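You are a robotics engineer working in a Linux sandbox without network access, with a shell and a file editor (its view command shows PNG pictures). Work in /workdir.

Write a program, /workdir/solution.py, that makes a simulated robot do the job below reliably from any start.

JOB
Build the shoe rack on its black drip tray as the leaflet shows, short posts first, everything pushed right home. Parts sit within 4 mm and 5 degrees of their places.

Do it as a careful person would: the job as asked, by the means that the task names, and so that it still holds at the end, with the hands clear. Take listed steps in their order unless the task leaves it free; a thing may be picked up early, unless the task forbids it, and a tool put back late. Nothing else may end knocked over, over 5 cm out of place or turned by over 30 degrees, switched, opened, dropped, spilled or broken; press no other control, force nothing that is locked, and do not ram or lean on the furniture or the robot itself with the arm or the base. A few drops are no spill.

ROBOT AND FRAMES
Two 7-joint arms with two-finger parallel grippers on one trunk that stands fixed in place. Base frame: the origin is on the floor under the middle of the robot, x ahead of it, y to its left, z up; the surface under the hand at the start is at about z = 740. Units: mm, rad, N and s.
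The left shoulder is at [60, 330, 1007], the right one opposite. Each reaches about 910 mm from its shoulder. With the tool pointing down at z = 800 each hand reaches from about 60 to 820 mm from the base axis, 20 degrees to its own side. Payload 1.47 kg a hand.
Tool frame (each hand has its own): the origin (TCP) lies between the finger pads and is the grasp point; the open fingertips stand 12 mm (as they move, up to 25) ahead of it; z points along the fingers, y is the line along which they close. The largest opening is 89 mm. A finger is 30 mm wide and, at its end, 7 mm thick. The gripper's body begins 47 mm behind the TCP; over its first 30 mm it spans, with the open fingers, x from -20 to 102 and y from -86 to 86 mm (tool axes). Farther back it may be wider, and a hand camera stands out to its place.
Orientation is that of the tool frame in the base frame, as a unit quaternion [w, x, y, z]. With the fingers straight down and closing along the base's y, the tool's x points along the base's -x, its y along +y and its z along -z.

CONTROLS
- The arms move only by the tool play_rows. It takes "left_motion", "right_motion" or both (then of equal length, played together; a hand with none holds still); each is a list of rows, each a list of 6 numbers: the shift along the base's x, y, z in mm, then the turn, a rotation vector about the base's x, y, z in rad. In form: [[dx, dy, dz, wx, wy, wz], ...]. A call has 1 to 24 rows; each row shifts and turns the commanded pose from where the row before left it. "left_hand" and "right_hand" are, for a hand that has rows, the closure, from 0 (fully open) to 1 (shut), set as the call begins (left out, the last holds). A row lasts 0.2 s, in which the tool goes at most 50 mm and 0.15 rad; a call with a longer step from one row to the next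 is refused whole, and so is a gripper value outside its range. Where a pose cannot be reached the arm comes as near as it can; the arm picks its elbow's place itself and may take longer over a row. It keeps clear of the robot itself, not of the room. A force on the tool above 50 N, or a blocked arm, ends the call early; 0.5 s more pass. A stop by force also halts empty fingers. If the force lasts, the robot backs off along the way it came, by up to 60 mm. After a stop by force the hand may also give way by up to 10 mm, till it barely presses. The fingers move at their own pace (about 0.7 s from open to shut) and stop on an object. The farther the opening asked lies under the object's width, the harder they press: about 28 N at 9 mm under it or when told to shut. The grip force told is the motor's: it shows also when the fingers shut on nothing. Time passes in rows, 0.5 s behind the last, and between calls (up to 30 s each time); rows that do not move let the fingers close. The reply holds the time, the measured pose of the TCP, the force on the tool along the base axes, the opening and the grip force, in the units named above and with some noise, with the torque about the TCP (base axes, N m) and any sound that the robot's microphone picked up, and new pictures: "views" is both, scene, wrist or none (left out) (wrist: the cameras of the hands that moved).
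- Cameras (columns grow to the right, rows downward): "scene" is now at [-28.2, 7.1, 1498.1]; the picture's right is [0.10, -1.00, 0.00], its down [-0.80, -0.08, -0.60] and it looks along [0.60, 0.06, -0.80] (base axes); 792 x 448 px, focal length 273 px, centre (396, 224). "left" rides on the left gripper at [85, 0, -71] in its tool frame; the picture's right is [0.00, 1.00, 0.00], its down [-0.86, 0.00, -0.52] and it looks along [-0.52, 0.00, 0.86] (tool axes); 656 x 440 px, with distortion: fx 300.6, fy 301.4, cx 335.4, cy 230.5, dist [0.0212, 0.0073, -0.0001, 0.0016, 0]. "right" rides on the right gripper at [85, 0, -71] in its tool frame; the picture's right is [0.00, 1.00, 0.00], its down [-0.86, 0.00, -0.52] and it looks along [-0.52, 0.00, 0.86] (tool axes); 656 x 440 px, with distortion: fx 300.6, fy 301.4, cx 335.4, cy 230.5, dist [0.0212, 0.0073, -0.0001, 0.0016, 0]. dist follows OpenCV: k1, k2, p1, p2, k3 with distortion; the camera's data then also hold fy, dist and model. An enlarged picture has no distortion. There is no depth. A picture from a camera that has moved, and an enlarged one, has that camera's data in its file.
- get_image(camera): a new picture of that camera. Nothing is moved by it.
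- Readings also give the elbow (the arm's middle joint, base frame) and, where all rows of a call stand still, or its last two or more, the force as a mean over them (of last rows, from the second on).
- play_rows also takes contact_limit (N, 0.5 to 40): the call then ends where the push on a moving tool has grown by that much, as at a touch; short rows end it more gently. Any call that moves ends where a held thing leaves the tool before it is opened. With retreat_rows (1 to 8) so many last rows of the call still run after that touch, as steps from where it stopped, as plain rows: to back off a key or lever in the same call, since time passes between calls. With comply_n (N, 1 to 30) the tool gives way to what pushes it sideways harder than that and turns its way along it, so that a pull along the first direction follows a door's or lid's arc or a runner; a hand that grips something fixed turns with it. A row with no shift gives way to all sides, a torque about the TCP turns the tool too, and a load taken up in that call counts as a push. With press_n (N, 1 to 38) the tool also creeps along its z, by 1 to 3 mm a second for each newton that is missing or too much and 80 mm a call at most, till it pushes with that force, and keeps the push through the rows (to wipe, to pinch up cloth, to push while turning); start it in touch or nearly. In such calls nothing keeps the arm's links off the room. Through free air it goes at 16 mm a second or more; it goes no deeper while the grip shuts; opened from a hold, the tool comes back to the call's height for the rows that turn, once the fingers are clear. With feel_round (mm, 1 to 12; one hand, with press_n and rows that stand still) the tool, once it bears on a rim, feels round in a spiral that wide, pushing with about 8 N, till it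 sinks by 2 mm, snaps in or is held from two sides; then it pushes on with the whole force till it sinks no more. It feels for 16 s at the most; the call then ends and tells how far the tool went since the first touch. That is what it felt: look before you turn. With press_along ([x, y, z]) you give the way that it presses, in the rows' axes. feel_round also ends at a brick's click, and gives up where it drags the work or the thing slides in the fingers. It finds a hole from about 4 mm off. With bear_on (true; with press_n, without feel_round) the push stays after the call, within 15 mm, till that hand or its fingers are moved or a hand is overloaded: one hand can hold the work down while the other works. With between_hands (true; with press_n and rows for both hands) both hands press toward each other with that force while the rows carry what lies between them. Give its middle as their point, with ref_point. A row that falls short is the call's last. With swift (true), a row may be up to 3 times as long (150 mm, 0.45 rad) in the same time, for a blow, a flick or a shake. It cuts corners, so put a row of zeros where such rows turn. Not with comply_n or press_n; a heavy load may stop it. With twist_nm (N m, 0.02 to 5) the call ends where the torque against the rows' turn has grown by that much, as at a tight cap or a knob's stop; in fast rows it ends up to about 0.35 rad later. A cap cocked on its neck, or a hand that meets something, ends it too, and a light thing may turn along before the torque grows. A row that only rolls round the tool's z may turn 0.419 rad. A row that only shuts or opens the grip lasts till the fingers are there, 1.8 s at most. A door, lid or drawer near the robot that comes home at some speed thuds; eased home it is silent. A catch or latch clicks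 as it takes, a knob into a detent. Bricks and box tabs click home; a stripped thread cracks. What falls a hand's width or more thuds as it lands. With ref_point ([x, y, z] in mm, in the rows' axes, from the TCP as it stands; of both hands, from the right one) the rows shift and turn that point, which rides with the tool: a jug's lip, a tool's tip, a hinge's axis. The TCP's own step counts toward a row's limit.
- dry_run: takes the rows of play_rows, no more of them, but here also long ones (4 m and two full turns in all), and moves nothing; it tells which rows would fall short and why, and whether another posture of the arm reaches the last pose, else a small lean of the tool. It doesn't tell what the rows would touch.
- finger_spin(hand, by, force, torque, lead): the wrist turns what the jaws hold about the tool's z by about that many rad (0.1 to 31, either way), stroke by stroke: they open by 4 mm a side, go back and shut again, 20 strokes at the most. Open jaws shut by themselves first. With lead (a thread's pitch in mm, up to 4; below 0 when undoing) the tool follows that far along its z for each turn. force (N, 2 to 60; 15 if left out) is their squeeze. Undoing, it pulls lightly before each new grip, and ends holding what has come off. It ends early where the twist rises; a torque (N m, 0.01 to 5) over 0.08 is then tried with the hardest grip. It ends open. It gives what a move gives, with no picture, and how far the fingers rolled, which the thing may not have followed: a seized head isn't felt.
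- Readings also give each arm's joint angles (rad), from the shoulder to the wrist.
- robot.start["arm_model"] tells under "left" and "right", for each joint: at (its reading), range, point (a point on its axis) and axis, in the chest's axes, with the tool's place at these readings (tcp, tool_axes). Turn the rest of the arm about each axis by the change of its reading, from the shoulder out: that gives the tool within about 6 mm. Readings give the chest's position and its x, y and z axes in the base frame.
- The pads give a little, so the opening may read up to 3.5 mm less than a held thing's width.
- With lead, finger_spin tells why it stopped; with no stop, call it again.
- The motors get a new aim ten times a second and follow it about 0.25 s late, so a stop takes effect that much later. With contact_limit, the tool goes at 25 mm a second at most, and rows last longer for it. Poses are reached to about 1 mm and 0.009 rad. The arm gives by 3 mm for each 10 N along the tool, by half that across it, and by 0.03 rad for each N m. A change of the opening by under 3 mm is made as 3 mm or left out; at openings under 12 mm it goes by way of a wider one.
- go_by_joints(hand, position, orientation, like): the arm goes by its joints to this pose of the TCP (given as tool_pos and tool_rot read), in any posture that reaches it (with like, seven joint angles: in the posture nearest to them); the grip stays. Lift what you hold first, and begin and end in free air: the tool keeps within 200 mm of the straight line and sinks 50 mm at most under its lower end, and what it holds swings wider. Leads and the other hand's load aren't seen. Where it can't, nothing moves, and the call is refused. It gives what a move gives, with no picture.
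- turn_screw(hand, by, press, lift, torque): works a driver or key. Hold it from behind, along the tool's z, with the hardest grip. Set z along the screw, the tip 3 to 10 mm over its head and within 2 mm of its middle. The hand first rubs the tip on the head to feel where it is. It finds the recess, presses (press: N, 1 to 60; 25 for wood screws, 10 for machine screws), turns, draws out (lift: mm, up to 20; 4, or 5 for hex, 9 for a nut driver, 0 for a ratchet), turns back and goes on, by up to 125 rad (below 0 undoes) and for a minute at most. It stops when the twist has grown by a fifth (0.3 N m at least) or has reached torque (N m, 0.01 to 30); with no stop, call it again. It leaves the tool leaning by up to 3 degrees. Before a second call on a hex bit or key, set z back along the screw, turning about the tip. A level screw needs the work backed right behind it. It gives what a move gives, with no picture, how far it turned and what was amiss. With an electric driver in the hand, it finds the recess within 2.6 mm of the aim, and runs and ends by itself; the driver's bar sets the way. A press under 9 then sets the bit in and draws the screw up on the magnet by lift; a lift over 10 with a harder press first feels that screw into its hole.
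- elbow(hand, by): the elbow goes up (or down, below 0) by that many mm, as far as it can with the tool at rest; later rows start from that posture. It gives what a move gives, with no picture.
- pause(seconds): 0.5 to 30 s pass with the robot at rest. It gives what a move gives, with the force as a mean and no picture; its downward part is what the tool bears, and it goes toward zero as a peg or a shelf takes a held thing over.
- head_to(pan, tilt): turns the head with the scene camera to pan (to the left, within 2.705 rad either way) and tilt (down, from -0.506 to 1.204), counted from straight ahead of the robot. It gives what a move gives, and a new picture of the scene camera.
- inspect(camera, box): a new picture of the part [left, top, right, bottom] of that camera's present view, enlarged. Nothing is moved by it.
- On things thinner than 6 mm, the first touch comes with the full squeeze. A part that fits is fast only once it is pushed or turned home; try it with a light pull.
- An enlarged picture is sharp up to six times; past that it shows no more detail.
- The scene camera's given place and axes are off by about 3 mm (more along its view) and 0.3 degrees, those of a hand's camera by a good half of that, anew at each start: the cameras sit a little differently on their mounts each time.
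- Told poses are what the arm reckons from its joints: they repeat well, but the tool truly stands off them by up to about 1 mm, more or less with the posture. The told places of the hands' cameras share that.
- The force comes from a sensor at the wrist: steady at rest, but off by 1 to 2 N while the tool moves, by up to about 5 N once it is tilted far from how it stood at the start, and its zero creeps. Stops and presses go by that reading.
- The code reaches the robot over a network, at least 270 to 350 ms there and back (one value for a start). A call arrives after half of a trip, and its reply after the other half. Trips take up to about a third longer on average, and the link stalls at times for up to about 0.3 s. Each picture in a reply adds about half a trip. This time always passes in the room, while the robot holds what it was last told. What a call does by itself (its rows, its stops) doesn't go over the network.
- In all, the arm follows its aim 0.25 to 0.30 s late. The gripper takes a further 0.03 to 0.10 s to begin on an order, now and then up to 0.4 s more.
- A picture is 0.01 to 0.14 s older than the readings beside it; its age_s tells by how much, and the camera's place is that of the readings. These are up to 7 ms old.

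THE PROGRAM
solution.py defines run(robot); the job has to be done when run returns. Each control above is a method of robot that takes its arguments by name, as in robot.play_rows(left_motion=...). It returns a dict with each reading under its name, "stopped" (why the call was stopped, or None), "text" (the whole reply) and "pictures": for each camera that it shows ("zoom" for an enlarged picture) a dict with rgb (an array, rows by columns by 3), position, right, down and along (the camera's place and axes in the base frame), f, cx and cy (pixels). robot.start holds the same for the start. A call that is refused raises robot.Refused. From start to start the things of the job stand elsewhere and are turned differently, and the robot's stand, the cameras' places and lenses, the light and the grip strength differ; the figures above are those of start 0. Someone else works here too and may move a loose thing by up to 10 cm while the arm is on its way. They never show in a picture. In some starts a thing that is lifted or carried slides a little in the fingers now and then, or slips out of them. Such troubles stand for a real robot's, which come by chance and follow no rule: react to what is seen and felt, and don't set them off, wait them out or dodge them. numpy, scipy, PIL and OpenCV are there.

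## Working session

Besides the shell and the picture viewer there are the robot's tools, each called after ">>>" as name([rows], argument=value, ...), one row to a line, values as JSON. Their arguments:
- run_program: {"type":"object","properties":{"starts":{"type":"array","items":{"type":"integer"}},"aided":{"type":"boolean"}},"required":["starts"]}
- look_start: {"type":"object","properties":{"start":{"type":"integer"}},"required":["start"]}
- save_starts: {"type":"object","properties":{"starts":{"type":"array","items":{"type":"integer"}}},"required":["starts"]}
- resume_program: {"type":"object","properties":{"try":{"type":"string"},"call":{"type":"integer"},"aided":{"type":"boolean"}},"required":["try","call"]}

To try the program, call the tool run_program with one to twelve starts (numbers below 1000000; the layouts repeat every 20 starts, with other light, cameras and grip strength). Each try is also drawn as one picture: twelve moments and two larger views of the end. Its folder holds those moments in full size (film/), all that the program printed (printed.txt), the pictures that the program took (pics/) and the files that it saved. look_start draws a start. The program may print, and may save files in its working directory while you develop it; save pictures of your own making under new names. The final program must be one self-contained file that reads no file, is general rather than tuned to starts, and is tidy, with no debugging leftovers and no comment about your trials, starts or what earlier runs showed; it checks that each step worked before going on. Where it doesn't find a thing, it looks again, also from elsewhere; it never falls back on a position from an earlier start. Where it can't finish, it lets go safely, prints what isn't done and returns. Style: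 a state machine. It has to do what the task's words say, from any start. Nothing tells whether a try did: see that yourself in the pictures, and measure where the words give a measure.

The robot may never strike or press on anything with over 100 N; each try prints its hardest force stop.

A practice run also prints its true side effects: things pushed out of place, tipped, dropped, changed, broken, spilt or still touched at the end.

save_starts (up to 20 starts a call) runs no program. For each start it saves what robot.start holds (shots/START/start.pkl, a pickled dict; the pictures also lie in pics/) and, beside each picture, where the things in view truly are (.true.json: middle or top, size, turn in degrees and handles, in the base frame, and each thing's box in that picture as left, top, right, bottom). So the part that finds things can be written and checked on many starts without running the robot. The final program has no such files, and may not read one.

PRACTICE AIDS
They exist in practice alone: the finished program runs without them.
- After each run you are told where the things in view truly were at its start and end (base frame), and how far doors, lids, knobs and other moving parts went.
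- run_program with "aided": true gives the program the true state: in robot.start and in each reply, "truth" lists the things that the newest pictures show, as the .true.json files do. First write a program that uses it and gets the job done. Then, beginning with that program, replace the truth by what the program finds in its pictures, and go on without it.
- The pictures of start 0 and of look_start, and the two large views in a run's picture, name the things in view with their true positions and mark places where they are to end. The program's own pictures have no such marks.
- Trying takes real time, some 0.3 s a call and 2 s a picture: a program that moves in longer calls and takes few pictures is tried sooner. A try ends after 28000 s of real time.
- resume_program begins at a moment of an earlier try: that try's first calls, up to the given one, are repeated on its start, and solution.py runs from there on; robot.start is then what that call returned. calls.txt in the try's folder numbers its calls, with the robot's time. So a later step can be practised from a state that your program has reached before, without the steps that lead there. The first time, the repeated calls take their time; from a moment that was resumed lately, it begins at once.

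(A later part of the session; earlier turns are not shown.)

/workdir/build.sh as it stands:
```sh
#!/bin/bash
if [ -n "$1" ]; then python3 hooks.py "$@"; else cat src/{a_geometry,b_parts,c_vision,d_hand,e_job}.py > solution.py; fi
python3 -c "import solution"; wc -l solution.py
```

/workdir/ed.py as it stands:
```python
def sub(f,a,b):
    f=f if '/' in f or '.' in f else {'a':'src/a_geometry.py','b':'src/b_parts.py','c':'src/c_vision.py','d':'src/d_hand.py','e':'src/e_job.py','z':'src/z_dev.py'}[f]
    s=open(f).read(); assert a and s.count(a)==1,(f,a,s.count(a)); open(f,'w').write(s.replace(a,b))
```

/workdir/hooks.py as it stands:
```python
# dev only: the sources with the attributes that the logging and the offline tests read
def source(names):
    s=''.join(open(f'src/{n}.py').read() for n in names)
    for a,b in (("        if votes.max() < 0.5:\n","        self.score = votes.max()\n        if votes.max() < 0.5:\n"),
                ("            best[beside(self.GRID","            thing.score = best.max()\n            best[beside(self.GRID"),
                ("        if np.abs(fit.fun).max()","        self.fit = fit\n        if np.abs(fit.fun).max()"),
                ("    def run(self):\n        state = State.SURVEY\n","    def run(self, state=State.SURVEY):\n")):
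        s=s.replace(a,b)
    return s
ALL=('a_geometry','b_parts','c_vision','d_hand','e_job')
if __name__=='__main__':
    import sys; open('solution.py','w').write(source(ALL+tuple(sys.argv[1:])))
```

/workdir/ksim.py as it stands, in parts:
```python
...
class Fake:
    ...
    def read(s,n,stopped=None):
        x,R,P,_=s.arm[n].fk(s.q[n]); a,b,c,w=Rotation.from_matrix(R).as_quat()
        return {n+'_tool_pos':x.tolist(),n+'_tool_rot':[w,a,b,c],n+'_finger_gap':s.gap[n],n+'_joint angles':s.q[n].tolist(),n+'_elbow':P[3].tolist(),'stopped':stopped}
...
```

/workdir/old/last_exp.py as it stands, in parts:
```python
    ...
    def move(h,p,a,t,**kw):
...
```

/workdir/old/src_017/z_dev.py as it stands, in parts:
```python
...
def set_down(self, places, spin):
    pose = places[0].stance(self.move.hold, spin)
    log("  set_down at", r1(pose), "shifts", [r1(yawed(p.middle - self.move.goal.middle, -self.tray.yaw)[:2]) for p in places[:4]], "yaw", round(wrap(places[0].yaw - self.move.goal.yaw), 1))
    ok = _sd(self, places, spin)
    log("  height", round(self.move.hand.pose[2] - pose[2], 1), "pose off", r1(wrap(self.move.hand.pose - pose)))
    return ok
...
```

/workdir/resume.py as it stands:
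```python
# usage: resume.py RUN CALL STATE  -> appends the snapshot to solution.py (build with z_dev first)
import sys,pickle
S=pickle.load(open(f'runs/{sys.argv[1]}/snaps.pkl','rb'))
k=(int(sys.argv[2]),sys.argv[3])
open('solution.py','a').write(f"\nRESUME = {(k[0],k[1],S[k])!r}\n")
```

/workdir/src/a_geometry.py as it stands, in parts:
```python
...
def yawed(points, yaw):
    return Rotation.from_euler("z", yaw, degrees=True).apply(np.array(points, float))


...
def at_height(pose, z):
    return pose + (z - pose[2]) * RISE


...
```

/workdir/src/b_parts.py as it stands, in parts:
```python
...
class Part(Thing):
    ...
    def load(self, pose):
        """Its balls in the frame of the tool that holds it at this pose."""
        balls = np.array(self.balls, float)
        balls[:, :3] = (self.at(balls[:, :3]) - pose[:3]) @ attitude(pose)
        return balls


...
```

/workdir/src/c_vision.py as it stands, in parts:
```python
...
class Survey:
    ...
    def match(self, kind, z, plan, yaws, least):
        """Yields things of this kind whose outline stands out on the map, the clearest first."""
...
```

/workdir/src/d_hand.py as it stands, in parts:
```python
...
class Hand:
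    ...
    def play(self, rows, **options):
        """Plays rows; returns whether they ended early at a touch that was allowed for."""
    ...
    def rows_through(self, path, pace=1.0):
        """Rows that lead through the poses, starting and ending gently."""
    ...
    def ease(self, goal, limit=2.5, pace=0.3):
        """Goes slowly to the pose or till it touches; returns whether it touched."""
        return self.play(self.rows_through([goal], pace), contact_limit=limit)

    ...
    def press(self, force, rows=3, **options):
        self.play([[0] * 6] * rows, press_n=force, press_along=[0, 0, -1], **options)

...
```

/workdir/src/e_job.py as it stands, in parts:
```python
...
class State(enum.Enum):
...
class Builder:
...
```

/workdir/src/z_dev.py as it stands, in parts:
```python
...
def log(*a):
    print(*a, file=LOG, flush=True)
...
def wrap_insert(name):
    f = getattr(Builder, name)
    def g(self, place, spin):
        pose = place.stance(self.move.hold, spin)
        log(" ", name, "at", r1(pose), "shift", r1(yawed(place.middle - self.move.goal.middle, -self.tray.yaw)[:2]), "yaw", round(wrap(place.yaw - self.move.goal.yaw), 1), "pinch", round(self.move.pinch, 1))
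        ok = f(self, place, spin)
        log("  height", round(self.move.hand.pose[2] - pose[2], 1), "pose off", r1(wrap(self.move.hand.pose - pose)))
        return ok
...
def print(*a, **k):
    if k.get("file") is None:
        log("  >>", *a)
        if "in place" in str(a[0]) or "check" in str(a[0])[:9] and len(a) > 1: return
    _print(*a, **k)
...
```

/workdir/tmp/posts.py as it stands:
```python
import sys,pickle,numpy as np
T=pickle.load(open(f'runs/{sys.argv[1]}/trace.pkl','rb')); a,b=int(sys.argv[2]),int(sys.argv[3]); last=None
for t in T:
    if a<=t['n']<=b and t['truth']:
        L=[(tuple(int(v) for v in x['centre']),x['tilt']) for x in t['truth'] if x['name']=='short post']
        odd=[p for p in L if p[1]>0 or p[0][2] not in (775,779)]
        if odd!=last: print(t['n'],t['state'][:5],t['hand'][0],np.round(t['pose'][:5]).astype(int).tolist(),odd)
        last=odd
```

>>> run_program(starts=[1001,607,1014], aided=true)

```text
start 1001: the program ran to its end; ended at 282 s after 143 calls; force stops 0; side effects: none; picture: runs/038_start1001/film.png
truly, at the start (base frame, mm): rack drip tray middle [535.0, 3.0, 754.0], turned -96.0 degrees; short post middle [317.0, 125.0, 775.0], turned -86.0 degrees; short post middle [320.0, 80.0, 775.0], turned -86.0 degrees; short post middle [323.0, 36.0, 775.0], turned -86.0 degrees; short post middle [326.0, -8.0, 775.0], turned -86.0 degrees; side rail middle [489.0, 248.0, 762.0], turned -85.0 degrees; side rail middle [482.0, 309.0, 762.0], turned -90.0 degrees; shelf tube middle [458.0, -265.0, 760.0], turned 1.0 degrees; shelf tube middle [459.0, -308.0, 760.0], turned 1.0 degrees; shelf tube middle [459.0, -351.0, 760.0], turned 1.0 degrees; long post middle [305.0, 302.0, 815.0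], turned -86.0 degrees; long post middle [308.0, 258.0, 815.0], turned -86.0 degrees; long post middle [311.0, 214.0, 815.0], turned -86.0 degrees; long post middle [314.0, 169.0, 815.0], turned -86.0 degrees; side rail middle [457.0, 392.0, 762.0], turned -92.0 degrees; side rail middle [519.0, 459.0, 762.0], turned 87.0 degrees
truly, at the end (base frame, mm): rack drip tray middle [535.0, 3.0, 754.0], turned -96.0 degrees; short post middle [317.0, 125.0, 775.0], turned -86.0 degrees; short post middle [320.0, 80.0, 775.0], turned -86.0 degrees; short post middle [323.0, 36.0, 775.0], turned -86.0 degrees; short post middle [336.0, 15.0, 772.0], turned -24.0 degrees; side rail middle [489.0, 248.0, 762.0], turned -85.0 degrees; side rail middle [482.0, 309.0, 762.0], turned -90.0 degrees; shelf tube middle [458.0, -265.0, 760.0], turned 1.0 degrees; shelf tube middle [459.0, -308.0, 760.0], turned 1.0 degrees; shelf tube middle [459.0, -351.0, 760.0], turned 1.0 degrees; long post middle [305.0, 302.0, 815.0], turned -86.0 degrees; long post middle [308.0, 258.0, 815.0], turned -86.0 degrees; long post middle [311.0, 214.0, 815.0], turned -86.0 degrees; long post middle [314.0, 169.0, 815.0], turned -86.0 degrees; side rail middle [457.0, 392.0, 762.0], turned -92.0 degrees; side rail middle [519.0, 459.0, 762.0], turned 87.0 degrees
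seat: the short post does not go into its seat
clock 281.8 calls 143

start 607: the program ran to its end; ended at 643 s after 323 calls; force stops 0; side effects: none; picture: runs/038_start607/film.png
truly, at the start (base frame, mm): rack drip tray middle [658.0, 167.0, 754.0], turned -96.0 degrees; short post middle [437.0, 159.0, 775.0], turned -98.0 degrees; short post middle [431.0, 115.0, 775.0], turned -98.0 degrees; short post middle [424.0, 71.0, 775.0], turned -98.0 degrees; short post middle [418.0, 27.0, 775.0], turned -98.0 degrees; side rail middle [625.0, 399.0, 762.0], turned -87.0 degrees; side rail middle [669.0, 462.0, 762.0], turned -89.0 degrees; shelf tube middle [658.0, -115.0, 760.0], turned -6.0 degrees; shelf tube middle [654.0, -158.0, 760.0], turned -6.0 degrees; shelf tube middle [650.0, -200.0, 760.0], turned -6.0 degrees; long post middle [463.0, 335.0, 815.0], turned -98.0 degrees; long post middle [456.0, 291.0, 815.0], turned -98.0 degrees; long post middle [450.0, 247.0, 815.0], turned -98.0 degrees; long post middle [443.0, 203.0, 815.0], turned -98.0 degrees; side rail middle [684.0, 566.0, 762.0], turned -79.0 degrees; side rail middle [502.0, 706.0, 762.0], turned 86.0 degrees
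truly, at the end (base frame, mm): rack drip tray middle [660.0, 171.0, 754.0], turned -96.0 degrees; short post middle [437.0, 159.0, 775.0], turned -98.0 degrees; short post middle [494.0, 105.0, 748.0], turned -95.0 degrees; short post middle [773.0, 321.0, 779.0], turned -61.0 degrees; short post middle [741.0, 2.0, 779.0], turned -119.0 degrees; side rail middle [625.0, 399.0, 762.0], turned -87.0 degrees; side rail middle [669.0, 462.0, 762.0], turned -89.0 degrees; shelf tube middle [658.0, -115.0, 760.0], turned -6.0 degrees; shelf tube middle [654.0, -158.0, 760.0], turned -6.0 degrees; shelf tube middle [650.0, -200.0, 760.0], turned -6.0 degrees; long post middle [443.0, 203.0, 815.0], turned -98.0 degrees; side rail middle [684.0, 566.0, 762.0], turned -79.0 degrees; side rail middle [502.0, 706.0, 762.0], turned 86.0 degrees; shelf tube middle [646.0, -243.0, 760.0], turned -6.0 degrees; shelf tube middle [642.0, -286.0, 760.0], turned -6.0 degrees; shelf tube middle [638.0, -329.0, 760.0], turned -6.0 degrees
fetch: nothing is to be seen where expected at [431. 116. 810.]
clock 642.1 calls 323

start 1014: the program ran to its end; ended at 1473 s after 730 calls; force stops 0; side effects: none; picture: runs/038_start1014/film.png
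truly, at the start (base frame, mm): rack drip tray middle [551.0, 53.0, 754.0], turned -92.0 degrees; short post middle [346.0, 23.0, 775.0], turned -96.0 degrees; short post middle [342.0, -22.0, 775.0], turned -96.0 degrees; short post middle [337.0, -66.0, 775.0], turned -96.0 degrees; short post middle [333.0, -110.0, 775.0], turned -96.0 degrees; side rail middle [575.0, 291.0, 762.0], turned -95.0 degrees; side rail middle [518.0, 362.0, 762.0], turned -92.0 degrees; shelf tube middle [503.0, -201.0, 760.0], turned 10.0 degrees; shelf tube middle [510.0, -244.0, 760.0], turned 10.0 degrees; shelf tube middle [518.0, -286.0, 760.0], turned 10.0 degrees; long post middle [364.0, 200.0, 815.0], turned -96.0 degrees; long post middle [359.0, 155.0, 815.0], turned -96.0 degrees; long post middle [355.0, 111.0, 815.0], turned -96.0 degrees; long post middle [350.0, 67.0, 815.0], turned -96.0 degrees; side rail middle [493.0, 432.0, 762.0], turned -94.0 degrees; side rail middle [594.0, 553.0, 762.0], turned -116.0 degrees
truly, at the end (base frame, mm): rack drip tray middle [553.0, 56.0, 754.0], turned -92.0 degrees; short post middle [461.0, 220.0, 779.0], turned -129.0 degrees; short post middle [448.0, -100.0, 779.0], turned -159.0 degrees; side rail middle [559.0, 211.0, 816.0], turned -92.0 degrees; side rail middle [546.0, -99.0, 816.0], turned 88.0 degrees; shelf tube middle [503.0, -201.0, 760.0], turned 10.0 degrees; shelf tube middle [510.0, -244.0, 760.0], turned 10.0 degrees; shelf tube middle [518.0, -286.0, 760.0], turned 10.0 degrees; long post middle [364.0, 199.0, 815.0], turned -96.0 degrees; long post middle [359.0, 155.0, 815.0], turned -96.0 degrees; long post middle [355.0, 111.0, 815.0], turned -96.0 degrees; long post middle [351.0, 65.0, 815.0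], turned -97.0 degrees; side rail middle [493.0, 432.0, 762.0], turned -94.0 degrees; shelf tube middle [526.0, -328.0, 760.0], turned 10.0 degrees; shelf tube middle [533.0, -371.0, 760.0], turned 10.0 degrees; shelf tube middle [541.0, -413.0, 760.0], turned 10.0 degrees
clock 1472.1 calls 730
```

```bash
cd /workdir; grep -h -E "TRIAL|TROUBLE" runs/038*/log.txt | sort -s -k2,2n -k3,3 | sed 's/s_new //; s/ tray .*#/ #/' | cut -c7-190
```

```text
BLE nothing is to be seen where expected at [431. 116. 810.]
BLE the short post does not go into its seat
1 l 22 0 e [0.9, 2.3] ok 22/0 20/1 0/0 #125
1 l 22 1 e [-2.2, -1.1] ok 19/0 -0/1 #144
1 l 22 0 e [2.4, -0.7] ok 23/1 20/0 0/0 #165
1 l 22 1 e [1.7, -1.8] ok 22/1 25/1 24/1 23/1 21/1 9/1 1/1 #130
1 l 22 1 e [-0.1, 2.5] FAIL 22/0 20/0 23/1 22/1 23/1 23/3 21/3 19/3 8/3 4/3 4/3 #171
1 l 22 0 e [-1.6, -1.9] ok 19/0 -0/0 #210
2 r 22 0 e [3.1, 1.7] ok 23/0 20/1 17/1 -0/1 #213
2 r 22 0 e [-3.4, 0.8] ok 22/0 21/0 18/0 1/0 #234
2 r 22 0 e [2.0, -2.9] ok 24/0 23/0 21/0 15/0 1/0 #256
2 l 22 0 e [3.4, -0.7] ok 24/1 22/1 20/1 3/1 #258
2 l 22 1 e [-2.1, 2.8] FAIL 22/2 22/4 22/4 20/5 18/9 18/10 18/10 #294
3 l 22 -1 e [-4.0, 2.0] FAIL 24/0 22/2 23/2 22/2 23/2 21/3 23/3 22/6 22/6 21/6 #321
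3 l 22 -1 e [1.6, -4.2] ok 23/0 20/0 0/0 #351
3 l 22 0 e [1.6, 4.2] FAIL 23/1 22/1 22/2 21/3 22/4 21/6 20/6 18/7 11/7 11/7 #391
3 l 22 0 e [-4.0, -2.0] ok 22/2 20/3 20/3 19/2 12/2 2/2 #426
3 l 22 -1 e [4.3, -1.2] FAIL 22/1 22/2 21/3 20/3 18/3 4/3 22/3 20/3 22/4 21/4 #467
4 l 0 0 e [4.5, -0.4] ok 0/0 #529
4 l 0 0 e [-3.0, 3.4] ok 19/1 19/0 15/1 1/1 #561
4 l 0 0 e [-0.1, -4.5] ok 19/0 19/0 19/0 19/0 -1/0 #598
5 l 12 0 e [-2.5, -2.4] ok 7/0 1/1 #654
5 l 12 0 e [3.5, 0.1] ok 17/0 1/0 #675
5 l 12 -1 e [-2.7, 2.3] ok 15/1 0/0 #697
```

```bash
cd /workdir && cat > tmp/pb.py <<'EOF'
import glob,re,pickle,numpy as np
for f in sorted(glob.glob('runs/03[23458]*/log.txt')+glob.glob('runs/029*/log.txt')):
    run=f.split('/')[1]; T={t['n']:t for t in pickle.load(open(f'runs/{run}/trace.pkl','rb'))}
    L=open(f).read().split('\n')
    for k,l in enumerate(L):
        m=re.match(r'  set_down at (\[.*?\]) shift (\[.*?\])',l)
        if m and np.abs(eval(m.group(2))).max()>30 and eval(m.group(1))[2]<810 and eval(m.group(1))[2]>795:
            pose=np.array(eval(m.group(1))); out=[]
            for l2 in L[k+1:]:
                if l2.startswith('  height'): break
                m2=re.match(r'    #(\d+) play_rows (\{.*?\}) -> z ([\d.]+)',l2)
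                if m2:
                    t=T[int(m2.group(1))]; P=[x for x in t['truth'] if 'post' in x['name']]
                    p=min(P,key=lambda x:np.linalg.norm(np.array(x['centre'])-t['pose'][:3]+[0,0,27]))
                    o=m2.group(2); out.append(('L' if 'contact' in o else 'F' if 'feel' in o else 'G' if 'comply' in o else 'c')+f"{float(m2.group(3))-pose[2]:.0f}/{p['tilt']}")
            print(run,' '.join(out[:9]))
EOF
python3 tmp/pb.py
```

```text
029_start1001 L14/8 c14/8 c14/8 c-8/8
029_start1001 L14/6 c14/6 c14/6 c-7/6
032_start1001 L0/4
032_start1014 L-0/3
032_start602 L25/3 c2/3
033_start1001 L16/11 c16/12 c16/12 c2/13
033_start1014 L15/10 c15/10 c15/10 c15/11 F1/12
033_start1014 L15/11 c15/11 c15/11 c3/12
033_start607 L14/16
034_start1001 L30/8 L16/9 G16/10 L16/9 G16/11 L17/11 G17/12 L17/11 G17/12
034_start1001 L30/10 L18/10 G18/10 L18/11 G18/11 L19/11 G19/11 L18/11 G17/13
034_start1014 L30/5 L20/6 G20/6 L18/6 G-3/6
034_start1014 L30/10 L20/10 G19/11 L18/11 G18/13 G18/14 L20/13 G20/13 L20/13
034_start607 L30/4 L19/4 G19/5 L19/5 G19/5 L19/5 G19/6 L19/5 G19/6
034_start607 L30/13 L10/13
035_start1001 L18/7 G18/7 G18/7 G18/7 G18/7
035_start607 L16/6 G16/6 G16/6 G16/6 G16/6
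038_start1001 L29/11 L19/11 G19/11 L19/11 G19/12 L20/11 G20/11 L19/11 G19/12
038_start1014 L30/6 L21/6 G21/6 L19/7 G-2/6
038_start1014 L30/7 L21/7 G21/7 L-1/6
038_start1014 L29/4 L21/4 G21/4 L20/4 G-2/4
038_start607 L30/3 L22/3 G22/3 L22/3 G22/3 L22/3 G22/3 L22/3 G22/3
038_start607 L30/9 L18/10 G18/11 L17/11 G16/12 L18/11 G18/11 L19/11 G19/12
```

```bash
cd /workdir && cp old/src_029/{a_geometry,b_parts,c_vision,d_hand,e_job}.py src/ && cat > tmp/e77.py <<'EOF'
from ed import sub
sub('b','''Spin = namedtuple("Spin", "turn roll")
''','''Spin = namedtuple("Spin", "turn roll")
# Ways to work a part in: giving way to the bevel of its seat, and dragging it round over the rim.
GIVING_WAY = ({"comply_n": 1},) * 3
DRAGGING = ({"circle": 1.5}, {"circle": 3}, {"feel_round": 4})
''')
sub('b','''    push = 14           # that sends it home
''','''    searches = GIVING_WAY + DRAGGING
    push = 14           # that sends it home
''')
sub('b','''    proud = 11
''','''    searches = GIVING_WAY   # dragging would swing it askew in the fingers
    proud = 8
''')
sub('d','''    def ease(self, goal, limit=2.5):
        """Goes slowly to the pose or till it touches; returns whether it touched."""
        return self.play(self.rows_through([goal], pace=0.3), contact_limit=limit)

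    def lower(self, z, limit=2.5):
        return self.ease(at_height(self.pose, z), limit)
''','''    def ease(self, goal, limit=2.5, pace=0.3):
        """Goes slowly to the pose or till it touches; returns whether it touched."""
        return self.play(self.rows_through([goal], pace), contact_limit=limit)

    def lower(self, z, limit=2.5, pace=0.3):
        return self.ease(at_height(self.pose, z), limit, pace)

    def land(self, z):
        """Lowers the held part, so slowly at the end that a rim does not knock it askew."""
        if self.pose[2] < z + 35 or not self.lower(z + 30):
            self.lower(z - 1, pace=0.04)
''')
sub('d','''        path = [] if circle is None else [yawed((circle, 0, 0), yaw) for yaw in range(0, 405, 45)]
''','''        path = [yawed((circle, 0, 0), yaw) for yaw in range(0, 405, 45)]
''')
sub('d','def press(self, force, circle=None, **options):','def press(self, force, circle=0, **options):')
sub('e','''    def set_down(self, place, spin):''','''    def set_down(self, place, spin, searches=None):''')
sub('e','''        hand.lower(pose[2] - 1)
        # A part''','''        hand.land(pose[2])
        # A part''')
sub('e','''        for search in ({"circle": 0}, {"circle": 1.5}, {"circle": 3}, {"feel_round": 4}):
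''','''        for search in searches or place.searches:
''')
sub('e','''        self.set_down(self.move.part, self.move.take)
''','''        self.set_down(self.move.part, self.move.take, DRAGGING * 2)
''')
EOF
python3 -c "exec(open('tmp/e77.py').read())" && sed -i 's/def g(self, place, spin):/def g(self, place, spin, *a):/; s/ok = f(self, place, spin)/ok = f(self, place, spin, *a)/' src/z_dev.py && cat > src/x_stop.py <<'EOF'

_plan = Builder.plan
def plan(self):
    return State.FINISH if len(self.built) >= 4 else _plan(self)
Builder.plan = plan
Builder.MOST_TROUBLES = 4
EOF
./build.sh z_dev x_stop >/dev/null && python3 resume.py 035_start1001 175 seat
```

```text
(no output)
```

>>> resume_program(try="035_start1001", call=175, aided=true)

```text
start 1001: the program ran to its end; ended at 675 s after 174 calls; force stops 0; side effects: none; picture: runs/039_start1001/film.png
truly, at the start (base frame, mm): rack drip tray middle [535.0, 3.0, 754.0], turned -96.0 degrees; short post middle [317.0, 125.0, 775.0], turned -86.0 degrees; short post middle [320.0, 80.0, 775.0], turned -86.0 degrees; short post middle [323.0, 36.0, 775.0], turned -86.0 degrees; short post middle [326.0, -8.0, 775.0], turned -86.0 degrees; side rail middle [489.0, 248.0, 762.0], turned -85.0 degrees; side rail middle [482.0, 309.0, 762.0], turned -90.0 degrees; shelf tube middle [458.0, -265.0, 760.0], turned 1.0 degrees; shelf tube middle [459.0, -308.0, 760.0], turned 1.0 degrees; shelf tube middle [459.0, -351.0, 760.0], turned 1.0 degrees; long post middle [305.0, 302.0, 815.0], turned -86.0 degrees; long post middle [308.0, 258.0, 815.0], turned -86.0 degrees; long post middle [311.0, 214.0, 815.0], turned -86.0 degrees; long post middle [314.0, 169.0, 815.0], turned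 -86.0 degrees; side rail middle [457.0, 392.0, 762.0], turned -92.0 degrees; side rail middle [519.0, 459.0, 762.0], turned 87.0 degrees
truly, at the end (base frame, mm): rack drip tray middle [538.0, 5.0, 754.0], turned -95.0 degrees; short post middle [455.0, 174.0, 779.0], turned -54.0 degrees; short post middle [651.0, 155.0, 779.0], turned -157.0 degrees; short post middle [425.0, -144.0, 779.0], turned -119.0 degrees; short post middle [620.0, -163.0, 779.0], turned -122.0 degrees; side rail middle [556.0, 232.0, 762.0], turned -85.0 degrees; side rail middle [482.0, 309.0, 762.0], turned -90.0 degrees; shelf tube middle [458.0, -265.0, 760.0], turned 1.0 degrees; shelf tube middle [459.0, -308.0, 760.0], turned 1.0 degrees; shelf tube middle [459.0, -351.0, 760.0], turned 1.0 degrees; long post middle [306.0, 296.0, 815.0], turned -86.0 degrees; long post middle [308.0, 251.0, 815.0], turned -87.0 degrees; long post middle [310.0, 207.0, 815.0], turned -87.0 degrees; long post middle [312.0, 162.0, 815.0], turned -89.0 degrees; side rail middle [457.0, 392.0, 762.0], turned -92.0 degrees; side rail middle [519.0, 459.0, 762.0], turned 87.0 degrees
seat: the short post does not go into its seat
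seat: the short post does not go into its seat
Not done: lower right rail, lower left rail, lower far tube, lower middle tube, lower near tube, far right long post, far left long post, near right long post, near left long post, upper right rail, upper left rail, upper far tube, upper middle tube, upper near tube, top tier upright
clock 675.2 calls 349
```

```bash
cd /workdir && ./build.sh z_dev x_stop >/dev/null && python3 resume.py 035_start607 168 seat
```

```text
(no output)
```

>>> resume_program(try="035_start607", call=168, aided=true)

```text
start 607: the program ran to its end; ended at 492 s after 87 calls; force stops 0; side effects: none; picture: runs/040_start607/film.png
truly, at the start (base frame, mm): rack drip tray middle [658.0, 167.0, 754.0], turned -96.0 degrees; short post middle [437.0, 159.0, 775.0], turned -98.0 degrees; short post middle [431.0, 115.0, 775.0], turned -98.0 degrees; short post middle [424.0, 71.0, 775.0], turned -98.0 degrees; short post middle [418.0, 27.0, 775.0], turned -98.0 degrees; side rail middle [625.0, 399.0, 762.0], turned -87.0 degrees; side rail middle [669.0, 462.0, 762.0], turned -89.0 degrees; shelf tube middle [658.0, -115.0, 760.0], turned -6.0 degrees; shelf tube middle [654.0, -158.0, 760.0], turned -6.0 degrees; shelf tube middle [650.0, -200.0, 760.0], turned -6.0 degrees; long post middle [463.0, 335.0, 815.0], turned -98.0 degrees; long post middle [456.0, 291.0, 815.0], turned -98.0 degrees; long post middle [450.0, 247.0, 815.0], turned -98.0 degrees; long post middle [443.0, 203.0, 815.0], turned -98.0 degrees; side rail middle [684.0, 566.0, 762.0], turned -79.0 degrees; side rail middle [502.0, 706.0, 762.0], turned 86.0 degrees
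truly, at the end (base frame, mm): rack drip tray middle [658.0, 167.0, 754.0], turned -96.0 degrees; short post middle [578.0, 337.0, 779.0], turned 168.0 degrees; short post middle [543.0, 19.0, 779.0], turned -118.0 degrees; short post middle [773.0, 316.0, 779.0], turned -58.0 degrees; short post middle [738.0, -2.0, 779.0], turned -120.0 degrees; side rail middle [625.0, 399.0, 762.0], turned -87.0 degrees; side rail middle [669.0, 462.0, 762.0], turned -89.0 degrees; shelf tube middle [658.0, -115.0, 760.0], turned -6.0 degrees; shelf tube middle [654.0, -158.0, 760.0], turned -6.0 degrees; shelf tube middle [650.0, -200.0, 760.0], turned -6.0 degrees; long post middle [463.0, 335.0, 815.0], turned -98.0 degrees; long post middle [456.0, 291.0, 815.0], turned -98.0 degrees; long post middle [450.0, 247.0, 815.0], turned -98.0 degrees; long post middle [443.0, 203.0, 815.0], turned -98.0 degrees; side rail middle [684.0, 566.0, 762.0], turned -79.0 degrees; side rail middle [502.0, 706.0, 762.0], turned 86.0 degrees
seat: the short post does not go into its seat
Not done: lower right rail, lower left rail, lower far tube, lower middle tube, lower near tube, far right long post, far left long post, near right long post, near left long post, upper right rail, upper left rail, upper far tube, upper middle tube, upper near tube, top tier upright
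clock 492.3 calls 255
```

```bash
cd /workdir && for r in 039_start1001 040_start607; do python3 tmp/posts.py $r 168 195 | cut -c1-120 | head -12; grep -E "height|TROUBLE|in place" runs/$r/log.txt | cut -c1-70 | head -6; done
```

```text
176 seat l [455, 178, 855, -81, 12] [((455, 178, 828), 0)]
177 seat l [455, 177, 836, -81, 12] [((455, 178, 809), 0)]
178 seat l [456, 178, 828, -81, 12] [((455, 178, 802), 2)]
179 seat l [455, 178, 825, -81, 12] [((455, 179, 801), 4), ((650, 156, 779), 2)]
180 seat l [454, 177, 825, -81, 11] [((454, 178, 803), 7)]
182 put_b l [454, 177, 921, -81, 11] [((454, 178, 898), 7)]
183 put_b l [319, 126, 923, 45, 12] [((319, 125, 900), 6)]
184 put_b l [319, 126, 832, 45, 12] [((318, 125, 809), 6)]
185 put_b l [319, 126, 821, 45, 12] [((318, 126, 798), 6)]
186 put_b l [320, 126, 812, 45, 12] [((319, 126, 790), 6)]
187 put_b l [320, 124, 798, 45, 12] [((319, 124, 775), 7)]
188 put_b l [320, 124, 798, 45, 12] []
  height 19.9 pose off [-0.8, -0.2, 19.9, 0.0, -0.5, -0.0]
  TROUBLE the short post does not go into its seat
  height -3.6 pose off [1.2, -1.0, -3.6, -0.1, -0.0, -0.2]
  height 18.9 pose off [-1.0, 0.9, 18.9, 0.0, -0.0, -0.1]
  TROUBLE the short post does not go into its seat
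  height 2.3 pose off [0.1, -0.1, 2.3, -0.1, -0.3, 0.0]
169 seat l [576, 343, 858, -66, 32] [((577, 341, 829), 0)]
170 seat l [576, 344, 837, -66, 32] [((578, 342, 809), 0)]
171 seat l [577, 344, 831, -66, 32] [((578, 342, 803), 1)]
172 seat l [576, 344, 826, -66, 32] [((577, 342, 800), 3), ((773, 316, 779), 1)]
173 seat l [576, 344, 829, -66, 32] [((578, 342, 803), 3)]
175 put_b l [575, 343, 952, -66, 32] [((576, 342, 926), 4)]
176 put_b l [435, 158, 956, 30, 32] [((437, 159, 931), 3)]
177 put_b l [436, 159, 833, 30, 32] [((438, 160, 807), 3)]
178 put_b l [435, 158, 802, 30, 32] [((437, 160, 776), 3)]
179 put_b l [435, 158, 802, 30, 32] []
  height 21.8 pose off [0.1, 0.3, 21.8, 0.2, 0.1, 0.4]
  TROUBLE the short post does not go into its seat
  height -1.0 pose off [0.7, 0.3, -1.0, -0.1, 0.3, -0.1]
  height 6.3 pose off [-0.6, -1.8, 6.3, -0.1, -0.2, -0.4]
  >> near left short post: in place
```

```bash
cd /workdir && ls && ls old && cat build.sh && ls runs | tail -5
```

```text
__pycache__
ana.py
build.sh
ds.py
dv.py
ed.py
fin.py
held.py
hooks.py
jumps.py
kall.sh
kin.py
ksim.py
log.txt
mont.py
old
pics
resume.py
rf.py
runs
sdat.py
shots
sl.sh
slides.py
solution.py
src
start0
sv.py
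t_by.py
t_cap.py
t_cap2.py
t_cap3.py
t_cap4.py
t_cnt.py
t_cnt2.py
t_cr.py
t_cross.py
t_cross2.py
t_dip.py
t_fall.py
t_fr.py
t_held.py
t_held2.py
t_held3.py
t_held4.py
t_inhand.py
t_land.py
t_leaf.py
t_lie.py
t_map.py
t_plan.py
t_plan2.py
t_snap.py
t_stand.py
t_stand2.py
t_survey.py
t_sv.py
t_sv2.py
t_touch.py
t_tube.py
tmp
tr.py
ut.py
exp1.py
exp2.py
exp3.py
exp4.py
exp5.py
exp6.py
expbase.py
kin0.py
last_exp.py
solution_028.py
solution_035_clean.py
src_016
src_017
src_017a
src_017pre
src_018
src_019
src_020
src_021b
src_022
src_024
src_027
src_028
src_029
src_035
#!/bin/bash
if [ -n "$1" ]; then python3 hooks.py "$@"; else cat src/{a_geometry,b_parts,c_vision,d_hand,e_job}.py > solution.py; fi
python3 -c "import solution"; wc -l solution.py
038_start1001
038_start1014
038_start607
039_start1001
040_start607
```

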